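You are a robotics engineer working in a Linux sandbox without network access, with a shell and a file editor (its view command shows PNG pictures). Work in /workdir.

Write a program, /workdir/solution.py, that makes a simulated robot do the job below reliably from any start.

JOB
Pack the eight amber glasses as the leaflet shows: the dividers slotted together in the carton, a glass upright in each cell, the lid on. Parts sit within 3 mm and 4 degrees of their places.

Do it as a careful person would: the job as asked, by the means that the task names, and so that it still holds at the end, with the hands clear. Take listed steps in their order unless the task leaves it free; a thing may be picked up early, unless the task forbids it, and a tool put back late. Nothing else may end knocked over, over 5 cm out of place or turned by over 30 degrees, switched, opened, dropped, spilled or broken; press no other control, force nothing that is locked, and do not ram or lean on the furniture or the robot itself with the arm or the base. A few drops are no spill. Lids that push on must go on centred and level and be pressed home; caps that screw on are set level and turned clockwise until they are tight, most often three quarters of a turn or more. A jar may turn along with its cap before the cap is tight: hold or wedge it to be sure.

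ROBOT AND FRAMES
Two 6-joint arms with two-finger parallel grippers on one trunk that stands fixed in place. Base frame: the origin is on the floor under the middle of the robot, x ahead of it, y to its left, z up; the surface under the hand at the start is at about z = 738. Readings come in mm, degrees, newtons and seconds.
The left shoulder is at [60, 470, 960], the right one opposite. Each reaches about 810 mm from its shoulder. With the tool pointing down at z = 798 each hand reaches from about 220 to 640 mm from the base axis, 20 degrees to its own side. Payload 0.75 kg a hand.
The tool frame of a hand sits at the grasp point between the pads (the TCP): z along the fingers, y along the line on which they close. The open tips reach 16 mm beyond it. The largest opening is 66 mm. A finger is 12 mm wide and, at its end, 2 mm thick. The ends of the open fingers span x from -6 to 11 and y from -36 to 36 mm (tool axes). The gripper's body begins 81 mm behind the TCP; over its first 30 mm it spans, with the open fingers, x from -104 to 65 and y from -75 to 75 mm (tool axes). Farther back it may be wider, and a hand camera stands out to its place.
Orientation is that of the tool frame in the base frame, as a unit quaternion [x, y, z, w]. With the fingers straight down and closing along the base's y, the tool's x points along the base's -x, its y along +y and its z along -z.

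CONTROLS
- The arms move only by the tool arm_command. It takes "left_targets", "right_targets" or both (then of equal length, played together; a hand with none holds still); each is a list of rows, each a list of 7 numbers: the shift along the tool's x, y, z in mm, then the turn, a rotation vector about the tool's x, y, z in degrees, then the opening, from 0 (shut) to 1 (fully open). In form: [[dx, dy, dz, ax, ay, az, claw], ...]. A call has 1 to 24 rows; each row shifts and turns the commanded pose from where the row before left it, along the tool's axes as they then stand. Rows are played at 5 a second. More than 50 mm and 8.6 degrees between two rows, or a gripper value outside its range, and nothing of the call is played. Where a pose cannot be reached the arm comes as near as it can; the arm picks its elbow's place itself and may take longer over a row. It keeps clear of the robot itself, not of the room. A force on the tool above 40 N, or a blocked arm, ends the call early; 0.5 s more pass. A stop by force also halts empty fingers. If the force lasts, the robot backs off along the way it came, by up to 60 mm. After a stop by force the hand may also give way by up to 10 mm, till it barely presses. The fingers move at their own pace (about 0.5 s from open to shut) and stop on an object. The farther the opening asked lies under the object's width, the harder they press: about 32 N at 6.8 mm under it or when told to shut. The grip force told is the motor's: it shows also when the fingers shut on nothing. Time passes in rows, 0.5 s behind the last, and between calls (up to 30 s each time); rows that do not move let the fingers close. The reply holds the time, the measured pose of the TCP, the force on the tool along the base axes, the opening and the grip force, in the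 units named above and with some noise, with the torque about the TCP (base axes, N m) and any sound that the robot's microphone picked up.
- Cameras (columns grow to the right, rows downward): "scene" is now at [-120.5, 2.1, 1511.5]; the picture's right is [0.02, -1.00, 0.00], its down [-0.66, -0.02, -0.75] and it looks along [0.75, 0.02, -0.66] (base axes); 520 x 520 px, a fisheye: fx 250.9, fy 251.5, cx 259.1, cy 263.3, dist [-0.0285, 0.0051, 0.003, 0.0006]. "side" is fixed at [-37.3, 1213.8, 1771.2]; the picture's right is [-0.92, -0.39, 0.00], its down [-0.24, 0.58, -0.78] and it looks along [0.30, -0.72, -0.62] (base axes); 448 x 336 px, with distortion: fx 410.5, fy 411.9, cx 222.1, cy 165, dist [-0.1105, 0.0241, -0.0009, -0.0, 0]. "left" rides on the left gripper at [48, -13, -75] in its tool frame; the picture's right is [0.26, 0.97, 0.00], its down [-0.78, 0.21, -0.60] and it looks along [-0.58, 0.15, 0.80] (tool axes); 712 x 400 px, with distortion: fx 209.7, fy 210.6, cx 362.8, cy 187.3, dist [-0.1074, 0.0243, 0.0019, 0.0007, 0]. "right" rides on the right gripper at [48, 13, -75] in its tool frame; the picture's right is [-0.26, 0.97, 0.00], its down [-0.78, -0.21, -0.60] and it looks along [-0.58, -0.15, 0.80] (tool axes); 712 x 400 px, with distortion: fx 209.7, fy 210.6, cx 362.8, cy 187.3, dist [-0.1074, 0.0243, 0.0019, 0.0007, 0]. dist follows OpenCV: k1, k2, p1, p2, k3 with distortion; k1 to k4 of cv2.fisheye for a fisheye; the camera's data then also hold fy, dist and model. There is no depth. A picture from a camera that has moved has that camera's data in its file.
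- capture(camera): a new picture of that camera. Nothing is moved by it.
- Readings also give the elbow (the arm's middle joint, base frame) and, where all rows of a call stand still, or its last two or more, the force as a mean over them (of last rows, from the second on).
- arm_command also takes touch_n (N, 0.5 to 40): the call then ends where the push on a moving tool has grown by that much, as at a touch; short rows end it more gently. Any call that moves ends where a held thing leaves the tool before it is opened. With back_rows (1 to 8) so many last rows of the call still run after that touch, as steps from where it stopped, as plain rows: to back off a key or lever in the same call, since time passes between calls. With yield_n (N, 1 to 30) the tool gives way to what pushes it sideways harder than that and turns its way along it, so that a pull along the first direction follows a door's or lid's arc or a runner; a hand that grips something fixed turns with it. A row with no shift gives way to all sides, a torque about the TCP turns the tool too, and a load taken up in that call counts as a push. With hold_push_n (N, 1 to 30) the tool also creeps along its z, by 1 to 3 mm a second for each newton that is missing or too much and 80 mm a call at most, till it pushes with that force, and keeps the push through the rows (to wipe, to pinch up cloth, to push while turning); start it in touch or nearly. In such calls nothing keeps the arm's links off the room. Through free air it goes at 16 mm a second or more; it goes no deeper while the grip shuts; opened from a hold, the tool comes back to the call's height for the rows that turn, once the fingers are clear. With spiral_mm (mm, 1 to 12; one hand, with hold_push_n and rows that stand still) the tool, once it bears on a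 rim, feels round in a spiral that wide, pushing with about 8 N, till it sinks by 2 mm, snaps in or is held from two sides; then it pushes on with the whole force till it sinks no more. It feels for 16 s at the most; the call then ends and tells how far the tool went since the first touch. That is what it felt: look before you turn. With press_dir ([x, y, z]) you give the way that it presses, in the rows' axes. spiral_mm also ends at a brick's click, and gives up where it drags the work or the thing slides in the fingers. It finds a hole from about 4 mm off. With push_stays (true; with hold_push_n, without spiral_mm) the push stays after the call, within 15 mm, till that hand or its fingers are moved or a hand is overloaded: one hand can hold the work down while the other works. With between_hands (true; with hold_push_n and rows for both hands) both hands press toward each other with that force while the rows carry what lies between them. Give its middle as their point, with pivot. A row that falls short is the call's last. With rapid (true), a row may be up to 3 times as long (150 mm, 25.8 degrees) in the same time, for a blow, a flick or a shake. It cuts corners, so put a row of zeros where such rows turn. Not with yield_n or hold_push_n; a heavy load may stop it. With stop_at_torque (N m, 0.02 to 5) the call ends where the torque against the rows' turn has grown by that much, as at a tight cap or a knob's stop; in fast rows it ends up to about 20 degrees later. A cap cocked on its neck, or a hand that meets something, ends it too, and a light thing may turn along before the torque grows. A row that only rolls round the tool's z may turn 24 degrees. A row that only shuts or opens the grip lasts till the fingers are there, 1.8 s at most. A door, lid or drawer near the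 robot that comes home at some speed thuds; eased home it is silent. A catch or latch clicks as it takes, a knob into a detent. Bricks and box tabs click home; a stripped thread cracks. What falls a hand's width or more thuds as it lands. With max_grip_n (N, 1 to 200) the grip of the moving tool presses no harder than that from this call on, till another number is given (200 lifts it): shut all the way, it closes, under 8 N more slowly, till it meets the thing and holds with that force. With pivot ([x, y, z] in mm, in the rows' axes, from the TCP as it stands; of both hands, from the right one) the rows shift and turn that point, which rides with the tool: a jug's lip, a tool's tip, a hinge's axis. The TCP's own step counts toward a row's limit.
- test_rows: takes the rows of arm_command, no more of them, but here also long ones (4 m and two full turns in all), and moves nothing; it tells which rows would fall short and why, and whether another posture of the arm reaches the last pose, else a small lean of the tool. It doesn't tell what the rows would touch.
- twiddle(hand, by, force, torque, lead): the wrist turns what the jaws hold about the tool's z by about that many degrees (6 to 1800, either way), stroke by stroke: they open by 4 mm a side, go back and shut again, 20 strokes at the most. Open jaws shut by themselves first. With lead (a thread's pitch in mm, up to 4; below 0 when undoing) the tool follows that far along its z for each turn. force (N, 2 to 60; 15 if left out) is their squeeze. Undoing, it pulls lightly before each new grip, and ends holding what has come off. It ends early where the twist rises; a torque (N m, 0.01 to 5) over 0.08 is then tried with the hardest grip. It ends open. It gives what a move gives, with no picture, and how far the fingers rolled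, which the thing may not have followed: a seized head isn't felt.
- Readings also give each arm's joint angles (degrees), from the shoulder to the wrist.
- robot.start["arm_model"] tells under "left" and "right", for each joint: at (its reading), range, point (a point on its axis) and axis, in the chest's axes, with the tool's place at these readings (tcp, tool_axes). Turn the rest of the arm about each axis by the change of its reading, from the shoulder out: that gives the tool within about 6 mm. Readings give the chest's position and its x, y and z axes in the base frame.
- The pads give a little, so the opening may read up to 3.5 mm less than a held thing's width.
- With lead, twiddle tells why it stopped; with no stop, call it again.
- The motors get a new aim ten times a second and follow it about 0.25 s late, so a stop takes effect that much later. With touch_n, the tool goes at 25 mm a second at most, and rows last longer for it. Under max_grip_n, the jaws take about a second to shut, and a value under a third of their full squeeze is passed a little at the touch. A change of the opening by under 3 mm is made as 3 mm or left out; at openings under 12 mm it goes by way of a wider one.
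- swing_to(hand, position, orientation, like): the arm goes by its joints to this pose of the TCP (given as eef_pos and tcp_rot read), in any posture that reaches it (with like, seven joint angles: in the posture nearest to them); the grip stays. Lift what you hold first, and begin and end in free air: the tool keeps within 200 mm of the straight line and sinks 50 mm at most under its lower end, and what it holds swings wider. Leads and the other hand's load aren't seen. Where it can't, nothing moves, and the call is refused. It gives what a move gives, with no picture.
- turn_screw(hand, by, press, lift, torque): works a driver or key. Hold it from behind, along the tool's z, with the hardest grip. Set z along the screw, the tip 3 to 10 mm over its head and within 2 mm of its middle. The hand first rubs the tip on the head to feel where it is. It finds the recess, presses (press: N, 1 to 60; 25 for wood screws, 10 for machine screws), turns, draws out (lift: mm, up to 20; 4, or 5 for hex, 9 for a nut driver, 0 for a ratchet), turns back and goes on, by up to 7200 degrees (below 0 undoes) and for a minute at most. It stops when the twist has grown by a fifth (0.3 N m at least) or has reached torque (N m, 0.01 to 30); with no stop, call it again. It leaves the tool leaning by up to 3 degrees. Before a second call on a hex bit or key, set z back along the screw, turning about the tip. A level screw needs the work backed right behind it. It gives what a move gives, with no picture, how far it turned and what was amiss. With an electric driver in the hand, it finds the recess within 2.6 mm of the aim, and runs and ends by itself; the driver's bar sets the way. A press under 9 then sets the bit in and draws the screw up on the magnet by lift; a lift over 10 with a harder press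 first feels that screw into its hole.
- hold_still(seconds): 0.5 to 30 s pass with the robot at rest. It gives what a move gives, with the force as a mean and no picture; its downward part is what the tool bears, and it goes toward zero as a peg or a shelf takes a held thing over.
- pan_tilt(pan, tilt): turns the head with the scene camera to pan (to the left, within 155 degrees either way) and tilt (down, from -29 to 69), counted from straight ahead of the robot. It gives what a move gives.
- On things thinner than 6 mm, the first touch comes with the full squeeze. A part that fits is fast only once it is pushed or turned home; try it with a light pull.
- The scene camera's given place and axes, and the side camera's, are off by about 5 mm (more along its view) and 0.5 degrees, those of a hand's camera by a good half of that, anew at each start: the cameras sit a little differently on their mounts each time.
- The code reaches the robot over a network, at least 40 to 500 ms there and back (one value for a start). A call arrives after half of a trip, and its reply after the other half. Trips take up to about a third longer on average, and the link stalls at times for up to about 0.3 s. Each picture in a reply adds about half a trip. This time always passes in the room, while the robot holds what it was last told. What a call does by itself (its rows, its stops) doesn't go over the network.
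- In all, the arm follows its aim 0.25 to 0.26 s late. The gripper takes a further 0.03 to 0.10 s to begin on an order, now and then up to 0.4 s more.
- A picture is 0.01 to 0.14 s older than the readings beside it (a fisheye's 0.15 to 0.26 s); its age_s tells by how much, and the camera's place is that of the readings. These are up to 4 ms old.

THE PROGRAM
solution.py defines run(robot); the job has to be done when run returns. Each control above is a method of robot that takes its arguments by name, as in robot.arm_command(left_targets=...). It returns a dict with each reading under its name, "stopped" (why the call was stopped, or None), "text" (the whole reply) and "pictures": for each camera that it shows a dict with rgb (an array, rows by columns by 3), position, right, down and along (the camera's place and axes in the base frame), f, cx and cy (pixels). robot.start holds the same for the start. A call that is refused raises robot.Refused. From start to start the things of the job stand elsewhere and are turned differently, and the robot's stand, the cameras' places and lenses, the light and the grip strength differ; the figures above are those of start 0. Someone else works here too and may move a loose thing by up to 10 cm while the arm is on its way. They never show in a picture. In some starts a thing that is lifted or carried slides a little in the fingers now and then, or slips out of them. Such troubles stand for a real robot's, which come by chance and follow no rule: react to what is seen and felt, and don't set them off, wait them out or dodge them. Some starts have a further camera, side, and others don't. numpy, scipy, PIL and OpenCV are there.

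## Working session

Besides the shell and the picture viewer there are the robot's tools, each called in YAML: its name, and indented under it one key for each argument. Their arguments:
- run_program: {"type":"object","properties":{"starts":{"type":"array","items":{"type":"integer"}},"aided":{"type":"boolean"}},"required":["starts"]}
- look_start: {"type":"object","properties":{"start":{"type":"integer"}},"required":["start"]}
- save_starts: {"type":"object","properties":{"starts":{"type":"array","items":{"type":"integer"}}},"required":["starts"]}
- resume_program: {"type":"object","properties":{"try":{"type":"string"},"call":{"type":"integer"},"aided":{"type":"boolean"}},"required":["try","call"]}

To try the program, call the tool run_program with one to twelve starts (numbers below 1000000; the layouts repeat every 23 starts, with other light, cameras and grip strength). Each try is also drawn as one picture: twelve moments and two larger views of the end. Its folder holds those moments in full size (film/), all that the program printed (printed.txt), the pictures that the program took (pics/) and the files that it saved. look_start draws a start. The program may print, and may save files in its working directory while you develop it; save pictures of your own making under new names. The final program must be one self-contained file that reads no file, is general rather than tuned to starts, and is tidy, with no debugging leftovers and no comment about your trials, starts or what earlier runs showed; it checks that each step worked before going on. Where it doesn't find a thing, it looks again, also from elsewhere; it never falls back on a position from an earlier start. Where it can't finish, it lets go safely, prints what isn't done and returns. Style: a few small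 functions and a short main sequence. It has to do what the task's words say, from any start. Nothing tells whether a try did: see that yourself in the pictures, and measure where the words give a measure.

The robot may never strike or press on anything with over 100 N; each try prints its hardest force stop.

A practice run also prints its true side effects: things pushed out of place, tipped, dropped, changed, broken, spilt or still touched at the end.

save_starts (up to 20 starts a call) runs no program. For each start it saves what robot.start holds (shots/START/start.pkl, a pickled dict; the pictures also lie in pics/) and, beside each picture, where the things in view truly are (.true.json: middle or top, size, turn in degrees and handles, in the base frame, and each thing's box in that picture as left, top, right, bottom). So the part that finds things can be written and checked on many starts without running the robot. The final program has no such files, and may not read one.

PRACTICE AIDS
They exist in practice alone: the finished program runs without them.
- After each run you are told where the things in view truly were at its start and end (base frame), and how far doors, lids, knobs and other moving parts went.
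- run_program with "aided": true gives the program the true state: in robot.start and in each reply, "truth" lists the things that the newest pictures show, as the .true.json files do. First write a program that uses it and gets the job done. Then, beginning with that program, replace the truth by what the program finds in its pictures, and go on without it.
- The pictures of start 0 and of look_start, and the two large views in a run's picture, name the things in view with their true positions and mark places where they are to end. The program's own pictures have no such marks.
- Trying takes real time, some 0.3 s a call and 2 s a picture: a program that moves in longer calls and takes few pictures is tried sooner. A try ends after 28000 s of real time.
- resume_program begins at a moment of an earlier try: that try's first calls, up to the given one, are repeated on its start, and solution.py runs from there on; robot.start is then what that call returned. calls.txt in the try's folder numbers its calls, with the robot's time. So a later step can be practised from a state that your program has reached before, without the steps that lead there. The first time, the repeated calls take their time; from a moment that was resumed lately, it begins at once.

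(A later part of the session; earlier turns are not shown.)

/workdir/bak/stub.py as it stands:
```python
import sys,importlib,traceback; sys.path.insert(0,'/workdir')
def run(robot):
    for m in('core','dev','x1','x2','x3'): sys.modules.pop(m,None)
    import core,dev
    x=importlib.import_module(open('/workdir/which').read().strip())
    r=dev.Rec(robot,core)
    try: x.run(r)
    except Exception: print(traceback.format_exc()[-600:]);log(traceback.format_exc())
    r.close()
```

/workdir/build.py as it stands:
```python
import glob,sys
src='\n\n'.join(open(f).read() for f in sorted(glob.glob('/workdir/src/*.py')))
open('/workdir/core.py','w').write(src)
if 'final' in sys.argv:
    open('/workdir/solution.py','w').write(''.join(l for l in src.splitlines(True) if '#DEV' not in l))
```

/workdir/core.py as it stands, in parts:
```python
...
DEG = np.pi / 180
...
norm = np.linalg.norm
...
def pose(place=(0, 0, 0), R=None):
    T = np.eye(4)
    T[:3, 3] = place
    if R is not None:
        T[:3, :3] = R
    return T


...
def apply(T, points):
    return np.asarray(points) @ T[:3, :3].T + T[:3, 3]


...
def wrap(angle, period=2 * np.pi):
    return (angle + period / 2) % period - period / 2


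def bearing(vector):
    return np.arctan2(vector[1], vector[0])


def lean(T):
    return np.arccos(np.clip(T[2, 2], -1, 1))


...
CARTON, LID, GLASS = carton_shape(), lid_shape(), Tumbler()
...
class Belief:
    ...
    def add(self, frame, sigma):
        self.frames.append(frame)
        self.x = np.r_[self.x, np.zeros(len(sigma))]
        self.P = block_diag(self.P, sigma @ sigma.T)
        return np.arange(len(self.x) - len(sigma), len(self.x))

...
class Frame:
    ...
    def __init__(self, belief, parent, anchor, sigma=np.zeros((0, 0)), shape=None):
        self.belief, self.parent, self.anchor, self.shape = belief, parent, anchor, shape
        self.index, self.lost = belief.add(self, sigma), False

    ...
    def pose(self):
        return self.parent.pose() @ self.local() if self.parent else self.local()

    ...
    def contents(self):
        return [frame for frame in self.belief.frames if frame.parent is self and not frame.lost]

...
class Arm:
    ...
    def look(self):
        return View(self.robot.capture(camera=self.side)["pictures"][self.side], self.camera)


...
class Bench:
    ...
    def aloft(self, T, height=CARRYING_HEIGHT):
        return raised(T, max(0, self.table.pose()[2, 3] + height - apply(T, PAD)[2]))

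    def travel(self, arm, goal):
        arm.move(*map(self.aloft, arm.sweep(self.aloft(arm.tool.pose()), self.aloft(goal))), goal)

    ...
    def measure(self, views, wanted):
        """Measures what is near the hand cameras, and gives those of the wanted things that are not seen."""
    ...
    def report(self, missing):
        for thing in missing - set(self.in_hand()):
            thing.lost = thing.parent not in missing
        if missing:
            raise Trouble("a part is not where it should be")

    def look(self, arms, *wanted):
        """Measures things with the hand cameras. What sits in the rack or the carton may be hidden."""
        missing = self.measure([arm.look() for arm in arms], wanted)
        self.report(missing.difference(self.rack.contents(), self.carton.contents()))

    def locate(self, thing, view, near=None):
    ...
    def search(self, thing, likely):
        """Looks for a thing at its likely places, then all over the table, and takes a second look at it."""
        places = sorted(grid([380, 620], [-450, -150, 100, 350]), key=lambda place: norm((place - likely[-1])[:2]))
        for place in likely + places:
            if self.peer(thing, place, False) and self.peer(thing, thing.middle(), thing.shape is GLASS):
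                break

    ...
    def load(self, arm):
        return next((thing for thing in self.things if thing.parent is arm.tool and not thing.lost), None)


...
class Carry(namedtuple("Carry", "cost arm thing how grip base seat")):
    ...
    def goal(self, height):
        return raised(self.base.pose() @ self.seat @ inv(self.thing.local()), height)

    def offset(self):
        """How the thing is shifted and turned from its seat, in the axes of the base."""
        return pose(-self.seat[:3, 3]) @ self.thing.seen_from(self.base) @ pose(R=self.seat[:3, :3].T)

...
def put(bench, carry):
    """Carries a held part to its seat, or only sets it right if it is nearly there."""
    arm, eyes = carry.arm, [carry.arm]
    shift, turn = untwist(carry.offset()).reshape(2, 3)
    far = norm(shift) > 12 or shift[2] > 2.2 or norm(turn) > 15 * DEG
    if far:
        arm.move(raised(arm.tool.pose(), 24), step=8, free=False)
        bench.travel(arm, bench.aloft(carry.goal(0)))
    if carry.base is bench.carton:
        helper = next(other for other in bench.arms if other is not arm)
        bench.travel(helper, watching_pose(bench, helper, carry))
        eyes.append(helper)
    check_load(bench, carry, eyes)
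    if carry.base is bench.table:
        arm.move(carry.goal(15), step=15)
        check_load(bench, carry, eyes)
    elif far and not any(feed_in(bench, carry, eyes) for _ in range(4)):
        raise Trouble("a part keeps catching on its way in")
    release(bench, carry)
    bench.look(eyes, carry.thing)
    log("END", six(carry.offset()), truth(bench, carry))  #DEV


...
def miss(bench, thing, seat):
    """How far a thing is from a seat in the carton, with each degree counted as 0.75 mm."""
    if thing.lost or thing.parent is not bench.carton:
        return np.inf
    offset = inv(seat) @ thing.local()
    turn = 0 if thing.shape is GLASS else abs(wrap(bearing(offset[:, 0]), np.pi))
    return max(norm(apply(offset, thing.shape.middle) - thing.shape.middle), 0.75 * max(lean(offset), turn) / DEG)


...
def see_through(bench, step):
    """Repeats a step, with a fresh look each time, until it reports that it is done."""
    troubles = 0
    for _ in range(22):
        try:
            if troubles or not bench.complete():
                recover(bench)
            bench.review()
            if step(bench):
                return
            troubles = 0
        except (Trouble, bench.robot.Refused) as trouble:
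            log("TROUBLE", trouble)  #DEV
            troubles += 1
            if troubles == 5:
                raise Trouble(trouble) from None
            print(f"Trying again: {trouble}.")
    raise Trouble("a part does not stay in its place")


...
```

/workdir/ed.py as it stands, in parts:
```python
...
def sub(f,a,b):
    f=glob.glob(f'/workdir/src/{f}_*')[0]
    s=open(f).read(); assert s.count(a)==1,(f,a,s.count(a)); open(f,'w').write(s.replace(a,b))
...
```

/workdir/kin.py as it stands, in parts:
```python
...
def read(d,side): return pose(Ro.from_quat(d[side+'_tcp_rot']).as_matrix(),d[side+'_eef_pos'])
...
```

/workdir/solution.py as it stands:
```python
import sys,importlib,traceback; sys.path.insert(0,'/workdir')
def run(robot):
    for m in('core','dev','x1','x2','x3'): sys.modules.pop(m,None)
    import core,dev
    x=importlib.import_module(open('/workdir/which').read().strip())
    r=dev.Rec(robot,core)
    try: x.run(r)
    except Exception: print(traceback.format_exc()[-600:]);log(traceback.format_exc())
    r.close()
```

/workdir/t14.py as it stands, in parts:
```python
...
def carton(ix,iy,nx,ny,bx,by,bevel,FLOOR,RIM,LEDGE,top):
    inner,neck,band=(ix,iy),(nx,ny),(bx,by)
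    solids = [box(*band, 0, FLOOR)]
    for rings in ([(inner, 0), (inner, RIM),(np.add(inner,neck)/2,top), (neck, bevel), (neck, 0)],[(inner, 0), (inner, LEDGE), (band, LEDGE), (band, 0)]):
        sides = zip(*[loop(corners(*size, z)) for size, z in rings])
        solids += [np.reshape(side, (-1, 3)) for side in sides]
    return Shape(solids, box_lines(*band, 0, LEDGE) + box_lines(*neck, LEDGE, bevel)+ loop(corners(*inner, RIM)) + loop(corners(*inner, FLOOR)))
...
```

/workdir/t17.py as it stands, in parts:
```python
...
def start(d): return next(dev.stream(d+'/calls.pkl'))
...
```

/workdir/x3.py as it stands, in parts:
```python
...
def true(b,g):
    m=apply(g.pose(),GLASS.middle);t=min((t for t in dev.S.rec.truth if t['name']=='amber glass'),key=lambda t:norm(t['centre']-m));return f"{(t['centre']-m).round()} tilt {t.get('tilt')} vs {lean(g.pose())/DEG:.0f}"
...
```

```bash
cd /workdir && awk -F'[][|]' '$2>=300 && $2<=445' runs/027_start241/log.txt | grep -vE "^\S+ see" | cut -c1-220
```

```text
[302|108]  see carton 69/59 e197,162,163 l44 l39 s54 s41 s56 g82 glass 62/40 e120,87,86 [.3 -.1 .3 .3 -.5 0]
[302|108] offset [1.7 -.7 115.5 .5 .4 .2]
[304|108]  settle [1.5 1.5 0] [.5 -.6 .4]
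[306|110]  see carton 75/65 e210,175,175 l58 l36 s55 s43 s33 g76 g54 g86 glass 66/43 e128,97,109 [-.1 .1 .1 0 0 0]
[306|110] offset [.8 .6 64.1 -.2 .2 -.4]
[309|112]  see carton 80/64 e214,180,182 l74 l36 s51 s36 g70 g59 g87 glass 70/18 e103,73,87 [0 0 0 -.1 0 0]
[309|112] offset [-.6 .6 12.7 -.1 -.1 -.1]
[310|112]  settle [0 .1 .7]
[311|112] down [.7 -.6 -.8 -.1 -.1 -.1]
[316|114]  see c71 c61 l57 l34 s45 s43 s48 g80 g57 g86 glass 51/24 e80,46,58 [-1.1 -.5 -.1 0 -.1 0]
[316|114] END [1.5 -1.4 -.1 .1 0 -.1] TRUE [-1.6 0 0] 0
[317|115] == CARRY glass right cost 1.8 slant 0 [343.5 -33.5] [344.9 -31.9]
[320|116]  see carton 62 e96,80 l34 s31 s39 s41 glass 80 e85,68 [-.2 0 0 0 0 0]
[322|117]  see carton 75 e112,95 l52 s38 s57 g72 g53 glass 50 e63,46 [.1 .1 -.1 0 0 0]
[325|117]  settle [-3.5 .3 0] [1.4 -.7 .1] [.3 -.5 -.6]
[325|117] at [.2 -.5 .6 .1 .1 -.1]
[326|117] grip 39.8
[329|119]  see carton 81/66 e217,182,183 l64 l36 s52 s63 g47 g35 g87 glass 55/19 e79,46,54 [.9 .4 -.4 .1 -.4 0]
[329|119] offset [1.2 -.4 -.7 .4 .2 -.1]
[330|119]  settle [-.6 .3 -1.5]
[331|119] down [.1 -.4 -.9 -.1 .1 0]
[336|121]  see c77 c66 l31 l45 s57 s42 s56 g52 g47 g86 glass 75/23 e103,67,77 [-2.3 -.4 0 0 -.1 0]
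[336|121] END [1.2 -2.5 0 .1 0 0] TRUE [-2.5 .4 0] 0
[337|122] == CARRY glass right cost 1.8 slant 0 [342.5 -33.3] [345 -32.]
[340|123]  see carton 63 e98,79 l46 s26 s29 s44 glass 76 e87,68 [.1 -.1 0 0 0 0]
[342|124]  see carton 76 e112,94 l48 s45 s87 s44 g71 g63 glass 49 e62,46 [0 .1 -.1 0 0 0]
[343|124]  settle [-.8 0 1.3]
[343|124] at [.5 .7 -1.4 .2 -.1 -.2]
[344|124] grip 39.8
[347|126]  see carton 83/63 e217,183,183 l67 l39 s50 s59 g52 g51 g84 glass 50/19 e74,39,48 [1.3 0 -.2 -.4 -.4 0]
[347|126] offset [.2 -2.1 -.4 .6 -.2 -.1]
[350|126]  settle [.5 -1.7 .9] [-1.2 1.1 -.6] [.5 -.2 -.6]
[351|126] down [.2 .1 -.5 -.1 .1 -.3]
[356|128]  see c74 c63 l34 l47 s47 s46 s60 g55 g46 g85 glass 60/34 e104,69,57 [-1.4 -1.8 0 0 0 0]
[356|128] END [2.4 -.6 0 0 0 -.3] TRUE [-1.3 -2.2 0] 0
[357|129] == CARRY glass right cost 1.8 slant 0 [344.5 -34.2] [345.1 -31.8]
[360|130]  see carton 63 e99,81 l56 s38 s50 s32 glass 67 e78,61 [-.1 .1 0 0 0 0]
[362|131]  see carton 74 e110,93 l50 s47 s56 g72 g53 glass 60 e72,55 [.1 0 -.1 0 0 0]
[365|131]  settle [.4 -1.8 .6] [.9 -1.4 0] [.2 -.4 -.5]
[365|131] at [.3 -.4 .4 0 -.2 0]
[366|131] grip 39.8
[369|133]  see carton 83/64 e217,182,181 l54 l31 s60 s45 g64 g34 g90 glass 56/19 e77,42,63 [1.4 .7 -.7 .3 -.8 0]
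[369|133] offset [2.2 1.4 -.8 .7 .6 -.2]
[370|133]  settle [.3 .1 -1.3]
[371|133] down [0 .1 -.4 -.3 0 .1]
[376|135]  see c72 c62 l43 l40 s45 s40 s47 g60 g52 g88 glass 73/25 e105,70,75 [-2.5 -.5 0 0 -.1 0]
[376|135] END [1.4 -2.1 0 .1 0 .1] TRUE [-1.9 -.9 0] 0
[377|136] == CARRY glass right cost 1.8 slant 0 [343.1 -33.1] [345.2 -31.8]
[380|137]  see carton 64 e100,82 l42 s33 s32 s56 glass 78 e89,72 [-.2 .1 0 0 0 0]
[382|138]  see carton 77 e113,96 l51 s40 s95 s43 g75 g54 glass 47 e58,40 [.2 0 -.1 0 0 0]
[384|138]  settle [1.9 -2.5 .7] [-.1 .1 .1]
[384|138] at [0 .1 -.1 0 0 .1]
[385|138] grip 39.6
[388|140]  see carton 76/65 e214,179,179 l60 l41 s56 s67 g62 g47 g91 glass 66/22 e92,55,77 [.8 1 -.5 .7 -.7 0]
[388|140] offset [.8 -.5 -.5 .5 .9 .2]
[393|140]  settle [.2 -1.4 -2.9] [-.8 .7 1.2] [-1.2 1.7 1.5] [-.4 -1.5 -2.5] [-.1 .2 2.2]
[394|140] down [-.8 .5 -.5 0 0 .1]
[399|142]  see c72 c63 l41 l48 s45 s29 s52 g56 g48 g90 glass 72/31 e114,80,77 [-2.6 -.9 0 0 -.1 0]
[399|142] END [1 -1.7 0 .1 0 .1] TRUE [-1.9 -.9 0] 0
[400|143] == CARRY glass right cost 1.8 slant 0 [343.2 -33] [344.9 -31.9]
[403|144]  see carton 62 e97,80 l47 s35 s35 s39 glass 68 e80,61 [0 -.1 0 0 0 0]
[405|145]  see carton 73 e110,93 l45 s46 s93 s47 g77 g46 glass 44 e56,39 [.1 .1 0 0 0 0]
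[409|145]  settle [-1.1 -2.6 -2.5] [.7 1.9 .4] [-1.5 .3 .9] [-.4 .8 -1.7]
[409|145] at [-.4 .8 1.7 0 .2 -.1]
[410|145] grip 39.4
[413|147]  see carton 83/62 e216,182,182 l57 l41 s53 s51 g62 g35 g91 glass 44/17 e69,41,48 [.4 -.2 -.4 -.3 -.2 0]
[413|147] offset [.7 -1.1 -.5 .4 -.2 .1]
[417|147]  settle [-.5 -1.3 -1.6] [-.9 1.2 .9] [.4 1.1 .3] [-.4 -.7 .3]
[418|147] down [.6 0 -.5 -.1 0 .3]
[423|149]  see c76 c65 l31 l44 s50 s39 s39 g53 g49 g90 glass 78/31 e117,82,81 [-1.7 -.9 0 0 -.1 0]
[423|149] END [2 -1.2 0 .1 0 .3] TRUE [-1 -1.2 0] 0
[424|150] == CARRY glass right cost 1.8 slant 0 [343.8 -34] [345 -31.9]
[427|151]  see carton 63 e99,82 l45 s41 s31 s38 glass 66 e77,56 [0 -.2 0 0 0 0]
[429|152]  see carton 72 e109,92 l47 s42 s54 g78 g54 glass 55 e67,49 [.1 .1 -.2 0 0 0]
[430|152]  settle [.2 1.2 -.7]
[430|152] at [-1.1 .7 .7 .2 .1 -.2]
[431|152] grip 39.8
[434|154]  see carton 83/60 e214,180,180 l62 l33 s52 s53 g63 g33 g90 glass 50/25 e81,50,67 [.9 .1 -.3 0 -.4 0]
[434|154] offset [1.3 -.7 -.6 .5 .2 .3]
[435|154]  settle [-.7 .5 -.4]
[436|154] down [.1 -.6 -.6 0 0 -.1]
[441|156]  see c73 c67 l47 l37 s44 s47 s59 g60 g50 g88 glass 60/34 e107,73,78 [-1.3 -1 0 0 -.1 0]
[441|156] END [1.5 -1.5 0 .1 0 -.1] TRUE [-1.9 -.9 0] 0
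[442|157] == CARRY glass right cost 1.8 slant 0 [343.7 -33.6] [345.2 -32]
[445|158]  see carton 62 e98,81 l35 s33 s60 s30 glass 59 e72,56 [-.3 0 0 0 0 0]
```

```bash
cd /workdir && cat > t36.py <<'E'
"""Successive END offsets in corrections."""
import sys,glob,re,numpy as np
np.set_printoptions(precision=2,suppress=True)
f=lambda s:np.array([float(x) for x in s.split()])
A=[]
for d in sorted(sum([glob.glob(f'runs/{a}*') for a in sys.argv[1:]],[])):
    try:L=open(d+'/log.txt').read().split('\n')
    except: continue
    prev={};out=[]
    for l in L:
        if 'CARRY' in l:
            cur=l.split()[3];a,b=[f(x) for x in re.findall(r'\[([^\[|]*?)\]',l)[-2:]];corr=np.linalg.norm(a-b)<10;side=l.split()[4]
        if '] END' in l:
            e=f(re.search(r'END \[(.*?)\]',l)[1])[:2]
            k=next((k for k in prev if k[0]==cur and np.linalg.norm(b-k[1:])<10),(cur,*b))
            if corr and k in prev:
                out.append(f"{cur[0:2]}{prev[k][1][0]}{side[0]}{prev[k][0]}>{e}")
                if cur=='glass':A.append([*prev[k][0],*e,prev[k][2]])
            prev[k]=e,side,corr
    if out:print(d[-3:],*out)
A=np.array(A)
for c in (0,1):
    B=A[A[:,4]==c];print(c,len(B),(B[:,:2]*B[:,2:4]).sum()/(B[:,:2]**2).sum(),B[:,2:4].std())
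E
python3 t36.py 022 023 024 025 027
```

```text
221 lorr[-2.4 -0.4]>[-0.6 -1.5]
222 shrr[-1.8  0.7]>[-1.   1.5] glll[3.2 0.9]>[1.1 1. ] gllr[2.1 0.9]>[ 0.6 -0.7]
224 gllr[ 2.7 -1.4]>[ 1.7 -1. ] gllr[-1.5  1.3]>[ 0.5 -0.7] glrr[ 1.7 -1. ]>[ 0.6 -1.1]
226 gllr[-1.6 -0.3]>[ 1.1 -0.8]
228 gllr[1.5 0. ]>[-1.2  0.5] gllr[-1.6  1.1]>[-0.2 -1.2] gllr[-0.9 -0.3]>[ 2.2 -2.7] glrr[ 2.2 -2.7]>[ 0.3 -1.6]
229 gllr[-2.1 -0.6]>[-1.2 -0.1]
230 lorr[0.2 2.6]>[ 0.9 -0.9] shrl[0.8 3. ]>[-0.9 -1.2]
207 gllr[-0.3  2. ]>[0. 1.]
211 gllr[ 1.9 -0.3]>[-0.2 -1.3]
213 gllr[-1.7 -1.2]>[ 0.3 -0.9] gllr[-1.  -2.2]>[ 0.1 -0.6]
214 gllr[ 0.9 -1.8]>[-0.3 -0.4]
216 shrr[-2.1 -7.2]>[-1.  -0.6]
232 glrr[ 1.1 -2.4]>[ 0.2 -0.6]
233 gllr[-0.5  2.2]>[-1.8  1.2] glrr[-1.8  1.2]>[-1.2  1. ] gllr[ 3.  -1.6]>[0.3 1.5] glll[0.  3.1]>[0.6 1. ]
234 gllr[2.9 1.3]>[1.1 0. ] gllr[ 0.1 -2.2]>[0.8 0. ] gllr[ 2.2 -0.2]>[-0.7  0. ]
240 glrr[-0.3  2.9]>[-1.6 -0.8]
241 glrr[ 1.5 -1.4]>[ 1.2 -2.5] glrr[ 1.2 -2.5]>[ 2.4 -0.6] glrr[ 2.4 -0.6]>[ 1.4 -2.1] glrr[ 1.4 -2.1]>[ 1.  -1.7] glrr[ 1.  -1.7]>[ 2.  -1.2] glrr[ 2.  -1.2]>[ 1.5 -1.5] glrr[ 1.5 -1.5]>[1.9 1. ] glrr[1.9 1. ]>[ 1.6 -0.9] glrr[ 0.9 -2. ]>[-1.5 -1.2] gllr[-0.7  2.3]>[1.1 0.2] glrl[-1.5 -1.2]>[-2.3 -1.1] glll[-2.3 -1.1]>[ 0.1 -0.6]
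242 lorr[ 0.8 -2.7]>[ 0.9 -0.1]
244 gllr[-0.3 -1.9]>[ 0.8 -0.7] gllr[2.3 0.3]>[-0.4 -0.7]
246 gllr[1.5 1.1]>[-0.6 -0.1]
248 gllr[-1.7 -0.2]>[1.4 0.8] glrr[1.4 0.8]>[ 0.  -1.1]
249 gllr[-1.3  1.1]>[-0.7  0.2] gllr[-1.5 -0.5]>[ 0.  -0.3] lirr[ 0.4 -1.5]>[ 0. -1.]
0 31 0.1296614327772326 1.003412491706161
1 13 0.5696852031618361 1.3707640507542633
```

```bash
cd /workdir && cat > t37.py <<'E'
import glob,json,pickle,numpy as np,re
for s in range(23):
    st=pickle.load(open(f'shots/{s}/start.pkl','rb'));T={}
    sh=[np.add(st['chest position'],st['arm_model'][k]['point'][1]) for k in('right','left')]
    for f in glob.glob(f'shots/{s}/pics/*.true.json'):
        d=json.load(open(f))
        for t in (d if isinstance(d,list) else d['things']): T[t['name'],tuple(t['centre'])]=t
    r=sorted([(round(min(np.linalg.norm(a[:2]-t['centre'][:2]) for a in sh)),*map(round,t['centre'][:2])) for t in T.values() if t['name']=='amber glass'])[::-1]
    print(s,r[:2],[(t['name'],t['centre'],t['size'],t['yaw']) for t in T.values() if 'leaf' in t['name'] or 'eas' in t['name']])
print(st['arm_model']['left']['range'],st['arm_model']['left']['at'],sh)
E
python3 t37.py; for d in runs/02[2-7]*; do [ -f $d/log.txt ] && grep -E "CARRY|TROUBLE|gone" $d/log.txt | grep -B1 -A2 -E "not where|gone" | cut -c1-100 | sed "s/^/${d: -3} /" | grep -v -e "--$" | head -4; done | awk '{printf "%s%s",($1!=p?"\n":" ;"),$0;p=$1}' | sed -E 's/cost [0-9.]+ //g; s/== CARRY //g; s/TROUBLE a part is not where it should be/T/g; s/;[0-9]+ /;/g' | cut -c1-260
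```

```text
0 [(703, 745, 312), (657, 626, 137)] []
1 [(721, 647, -51), (655, 615, 123)] []
2 [(684, 619, -76), (643, 650, 215)] []
3 [(749, 663, 25), (699, 614, -43)] []
4 [(687, 615, 65), (638, 624, 172)] []
5 [(721, 644, 47), (705, 728, 244)] []
6 [(707, 678, 126), (698, 607, -36)] []
7 [(680, 559, -8), (653, 675, 250)] []
8 [(681, 647, 126), (602, 640, 310)] []
9 [(689, 645, 105), (685, 722, 292)] []
10 [(717, 638, 45), (694, 644, -95)] []
11 [(690, 603, -44), (584, 575, -194)] []
12 [(723, 714, 161), (577, 566, 193)] []
13 [(691, 612, 55), (673, 652, -151)] []
14 [(635, 605, 145), (598, 604, 221)] []
15 [(633, 574, 101), (622, 478, 10)] []
16 [(741, 714, -122), (668, 609, -89)] []
17 [(675, 684, 211), (636, 594, 124)] []
18 [(744, 689, -73), (690, 730, 305)] []
19 [(716, 755, 299), (603, 618, 241)] []
20 [(711, 610, 19), (690, 629, -80)] []
21 [(677, 636, -114), (674, 612, 84)] []
22 [(735, 699, 107), (679, 680, -194)] []
[[-175.0, 175.0], [-104.0, 70.0], [0.0, 0.0], [2.0, 178.0], [-175.0, 175.0], [-105.0, 126.0], [-175.0, 175.0]] [53.01, 21.66, 0.0, 74.83, 0.02, 84.62, 52.74] [array([  60.1, -469.9,  960.1]), array([ 60.1, 470.1, 960.1])]

209 [84|18] gone carton [389.8 -88 739.7 0 0 -3] ;[88|20] TROUBLE no arm can reach a part or its place ;[92|21] gone glass [884.5 -272 757.6 -106.4 31.1 110.8] ;[96|23] glass right slant 89 [288.5 -1.3] [295 -350.4]
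219 [232|83] TROUBLE the right arm was stopped: out of reach ;[240|84] gone carton [375.7 -91 731.5 -.1 .1 60] ;[240|84] TROUBLE a part is not in sight ;[243|85] TROUBLE a part is not in sight
221 [414|150] glass left slant 10 [335.6 197.6] [285 -54.2] ;[420|152] T ;[428|155] glass left slant 10 [350.4 141.4] [285.2 -54.3] ;[454|166] glass left slant 0 [384.3 423.9] [284.6 5.7]
225 [385|150] glass left slant 20 [350.7 294.1] [310.2 -83.4] ;[390|152] T ;[398|155] glass left slant 20 [295.1 223.1] [310.2 -83.5] ;[436|170] lid right slant 0 [594.6 -500.5] [404.9 -87.2]
228 [348|132] glass left slant 10 [393 165.9] [278.8 -88.8] ;[354|134] T ;[362|137] glass left slant 10 [460 98.] [278.9 -88.8] ;[393|148] glass left slant 0 [432.2 324] [279 -28.8]
208 [174|67] glass right slant 44 [397.7 148.9] [518.6 -95.8] ;[179|69] T ;[188|72] glass right slant 44 [649.6 -52.5] [518.8 -95.6] ;[214|83] glass left slant 44 [618.8 121.5] [467.6 -125.4]
210 [326|113] short right slant 8 [329.5 1.2] [315.5 2.8] ;[332|115] T ;[336|116] short right slant 8 [314.6 1.7] [314.8 3.2] ;[437|158] T
213 [323|121] glass right slant 36 [603.4 -38.4] [344.2 49.7] ;[328|123] T ;[336|126] glass left slant 10 [575.5 188.2] [344.2 49.8] ;[363|137] glass right slant 50 [662.6 -40.1] [281.5 -129.2]
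219 [16|6] glass left slant 20 [379.4 -50.9] [350 175.] ;[20|8] T ;[28|11] glass left slant 0 [303.2 19.2] [350 175.] ;[49|17] carton right slant 0 [517.8 -168.5] [315 -60.]
233 [55|19] long right slant 0 [506.1 -381.2] [313.5 -60.9] ;[104|36] gone lid [539.3 -569.8 739.8 0 0 -82.9] ;[104|36] short right slant 10 [510.1 -285.7] [312.7 -61.7] ;[139|49] short right slant 10 [507.4 -318.5] [313.3 -1.3]
240 [16|6] carton right slant 0 [435.6 -89.2] [315 -60.] ;[21|8] T ;[26|10] long right slant 0 [528.1 -336.8] [357.2 -134.4] ;[72|27] short right slant 10 [521.2 -241.5] [357.4 -135.5]
241 [212|77] glass left slant 36 [617.4 298.6] [345.5 -151.6] ;[216|79] T ;[224|82] glass left slant 36 [683.7 277.3] [346.1 -151.9] ;[256|93] glass left slant 20 [535.1 132.4] [345.9 -91.9]
242 [265|90] glass left slant 44 [715.5 170.9] [358 -178.5] ;[269|92] T ;[277|95] glass left slant 44 [492.6 119.3] [358 -178.5] ;[310|106] glass left slant 36 [569.3 200.7] [388.2 -126.3]
243 [37|13] long right slant 0 [437.5 -275.5] [390.2 -60] ;[78|30] gone lid [525.9 -469.7 737.9 0 0 65.9] ;[78|30] short right slant 10 [412.5 -182.5] [387.7 -61.2] ;[110|43] short right slant 10 [419.5 -213.9] [329.1 -76.5]
245 [16|6] glass left slant 10 [321 -61.9] [350 175.] ;[20|8] T ;[28|11] carton right slant 0 [528.4 -101.9] [375 -135.] ;[47|18] long right slant 0 [612.6 -359.7] [375.1 -136.1]
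246 [411|151] glass right slant 28 [611.2 -84.3] [283.5 -31.3] ;[417|153] T ;[425|156] glass right slant 10 [544.6 -113.5] [283.5 -31.2] ;[452|167] glass right slant 50 [716.3 -119] [350 210.]
249 [537|197] lid right slant 0 [320.3 -88.2] [318.1 -89.3] ;[540|198] T ;[569|208] lid right slant 0 [320.4 -88] [318.1 -89.3]
```

```bash
cd /workdir && awk -F'[][|]' '$2>=484' runs/027_start249/log.txt | grep -v INSPECT | cut -c1-230
```

```text
[484|178]  see carton 49 e73,56 long 29 e49,31 [0 0 0 0 0 0.] short 83 e49,38 [0 -.1 0 0 0 0] short 64 e82,66 [0 0 0 0 0 0.] short 60 e63,46 [0 -.1 0 0 0 -.6] glass 40 e43,22 [0 .2 0 0 0 0] glass 34 e43,25 [0 .5 0 0 0 0] glass 55 
[485|179] == CARRY lid right cost 1.4 slant 15 [666.3 -534.5] [318.8 -90.1]
[488|180]  see lid 78 e106,89 [.2 .5 0 0 0 -.1]
[490|181]  see lid 75 e105,88 [.4 .3 0 0 0 0]
[491|181]  settle [.7 1 -.3]
[491|181] at [-1 .6 .6 .1 .1 0]
[492|181] grip 15.0
[493|181] TEXT ['stopped in row 5 (right hand): the held thing left the tool; the commanded pose is now the measured one'] stopped in row 5 (right hand): the held thing left the tool; the commanded pose is now the measured one
[493|181] TROUBLE the right arm was stopped: stopped in row 5 (right hand): the held thing left the tool; the commanded pose is now the measured one
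[498|182] locate lid [1.73] [666.6 -531.3 743.1 0 0 27.2]
[498|182] == CARRY lid right cost 1.3 slant 15 [665.2 -531.7] [318.8 -90.1]
[500|183]  see lid 79 e107,90 [-.2 -.2 -.1 0 0 -.5]
[502|184]  see lid 73 e103,86 [.3 .4 0 0 0 .1]
[503|184]  settle [.1 -1 .8]
[503|184] at [.3 -.9 -.9 .3 -.3 -.1]
[504|184] grip 15.0
[510|186]  see carton 0/64 e93,59,59 lid 81/56 e197,162,162 [-1.4 .2 .3 -.2 -.1 -.1] l41
[510|186] offset [-2.1 -.8 80.1 -.3 .1 .3]
[513|186]  settle [1.8 -.6 -.3] [.8 -1.2 -1.3] [.3 .2 -.1]
[515|188]  see carton 0/37 e49,13,13 lid 80/59 e198,164,165 [.3 .1 0 .1 0 .1]
[515|188] offset [.3 0 40.9 0 -.1 .1]
[518|190]  see carton 0/30 e31,2,2 lid 80/77 e215,180,182 [-.3 -.1 0 0 .2 0]
[518|190] offset [-1.1 .4 21.1 .1 .1 .1]
[519|190]  settle [-.2 -.7 .6]
[520|190] down [.9 -2.1 -.9 -.1 -.3 -.1]
[525|192]  see c62 lid 76/71 e208,174,174 [-.6 -.5 -.2 0 .1 .2]
[525|192] END [.4 -1.5 -.2 0 .1 0] TRUE [1 -1 1.1] 0
[529|193]  see carton 52 e61,44 lid 79 e109,93 [.9 .3 0 0 0 .1]
[531|194]  see carton SLID 52 e52,56 [-.8 6 0 0 0 -.2] lid 57 e92,75 [.1 -2.3 -.4 -.1 -.1 .3]
[534|195]  see carton 51 e63,59 lid 73 e108,91 [-.3 -.1 .1 0 0 -.1]
[536|196]  see carton 47 e53,35 lid 78 e109,92 [0 .5 0 0 0 .2]
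[537|197] == CARRY lid right cost 1.0 slant 0 [320.3 -88.2] [318.1 -89.3]
[540|198]  see carton 0 e0,-17 lid 85 e114,96 [.2 -.1 0 0 0 -.1]
[540|198] TROUBLE a part is not where it should be
[544|199] locate carton [1.04] [351 -86.5 743.1 0 0 89.5]
[546|200]  see
[546|200] locate carton [.97] [319.5 -31.4 743.1 0 0 89.5]
[548|201]  see
[548|201] locate carton [.86] [327.3 -94.4 743.1 0 0 83.5]
[551|202]  see
[551|202] locate carton [] 
[554|203]  see b66
[554|203] locate carton [] 
[557|204]  see
[557|204] locate carton [] 
[560|205]  see
[560|205] locate carton [] 
[563|206]  see
[563|206] locate carton [] 
[566|207]  see b62
[566|207] locate carton [] 
[569|208]  see
[569|208] locate carton [] 
[569|208] == CARRY lid right cost 1.0 slant 0 [320.4 -88] [318.1 -89.3]
[572|209]  see
[574|210]  see
[577|210]  settle [2.1 -2.3 0] [-1.3 1 -1.4] [1.1 -.6 .8]
[577|210] at [.6 -1 -.8 .2 .1 -.1]
[578|210] grip 15.0
[581|212]  see lid 72/47 e176,142,143 [.2 .2 -.1 0 -.1 .1]
[581|212] offset [1.3 -2.8 -.7 -.1 0 .5]
[582|212]  settle [.8 -.7 .4]
[583|212] down [0 -1.3 -1.2 -.2 -.3 .2]
[588|214]  see
[588|214] END [0 -1 0 0 0 .2] TRUE [-1 1 1.1] 0
[592|215]  see
[594|216]  see
[597|217]  see
[599|218]  see
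[606|218] FINISHED []
```

```bash
cd /workdir && cat ed.py && cat > /tmp/e.py <<'E'
from ed import *
sub('c',"self.index, self.lost = belief.add(self, sigma), False","self.index, self.lost, self.drift = belief.add(self, sigma), False, np.zeros(3)")
sub('h','''    """Carries a held part to its seat, or only sets it right if it is nearly there."""''','''    """Carries a held part to its seat. One that is nearly there is only set right, aiming against its last drift."""''')
sub('h','''        bench.travel(arm, bench.aloft(carry.goal(0)))
''','''        bench.travel(arm, bench.aloft(carry.goal(0)))
    else:
        carry = carry._replace(seat=pose(-carry.thing.drift) @ carry.seat)
''')
sub('h','''    bench.look(eyes, carry.thing)
    log("END"''','''    bench.look(eyes, carry.thing)
    carry.thing.drift[:2] = carry.offset()[:2, 3].clip(-2.5, 2.5) * (0.1 if far else 0.6)
    log("END"''')
sub('f','''        """Measures things with the hand cameras. What sits in the rack or the carton may be hidden."""
        missing = self.measure([arm.look() for arm in arms], wanted)
        self.report(missing.difference(self.rack.contents(), self.carton.contents()))
''','''        """Measures things with the hand cameras. What is in the rack, the carton or under the lid may be hidden."""
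        hidden = self.rack.contents() + self.carton.contents() + [self.carton] * (self.lid.parent is self.carton)
        self.report(self.measure([arm.look() for arm in arms], wanted).difference(hidden))
''')
sub('i','''    """How far a thing is from a seat in the carton, with each degree counted as 0.75 mm."""''','''    """How far a thing is from a seat in the carton; a degree counts as 0.75 mm. A lid that is down centres itself."""''')
sub('i','''    turn = 0 if thing.shape is GLASS else abs(wrap(bearing(offset[:, 0]), np.pi))
    return max(norm(apply(offset, thing.shape.middle) - thing.shape.middle), 0.75 * max(lean(offset), turn) / DEG)
''','''    shift = apply(offset, thing.shape.middle) - thing.shape.middle
    turn = abs(wrap(bearing(offset[:, 0]), np.pi)) * (thing in bench.dividers)
    return max(norm(shift * ([0.4, 0.4, 1] if thing.shape is LID else 1)), 0.75 * max(lean(offset), turn) / DEG)
''')
sub('i',"for _ in range(22):","for _ in range(32):")
E
python3 - < /tmp/e.py && python3 build.py && export OPENBLAS_NUM_THREADS=1 && python3 t10.py 3 && cat which && diff solution.py bak/stub.py
```

```text
import glob
def sub(f,a,b):
    f=glob.glob(f'/workdir/src/{f}_*')[0]
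    s=open(f).read(); assert s.count(a)==1,(f,a,s.count(a)); open(f,'w').write(s.replace(a,b))
def between(f,a,b,new):
    f=glob.glob(f'/workdir/src/{f}_*')[0]
    s=open(f).read(); assert s.count(a)==1,(f,a); i=s.index(a); j=s.index(b,i+len(a)) if b else len(s); open(f,'w').write(s[:i]+new+s[j:])
3 21s Gl28:1.3 Cr15:1.1(315,-60,-90) lr0:1.3 sr10:2.4 sr10:2.4 sr10:1.8 gl36:1.8 gl20:1.5 gl10:1.3 gr36:2.1 gl28:2.1 gr36:2.5 gl0:1.4 Gl55:2.1 gl0:1.3 lr0:1.0
core
```

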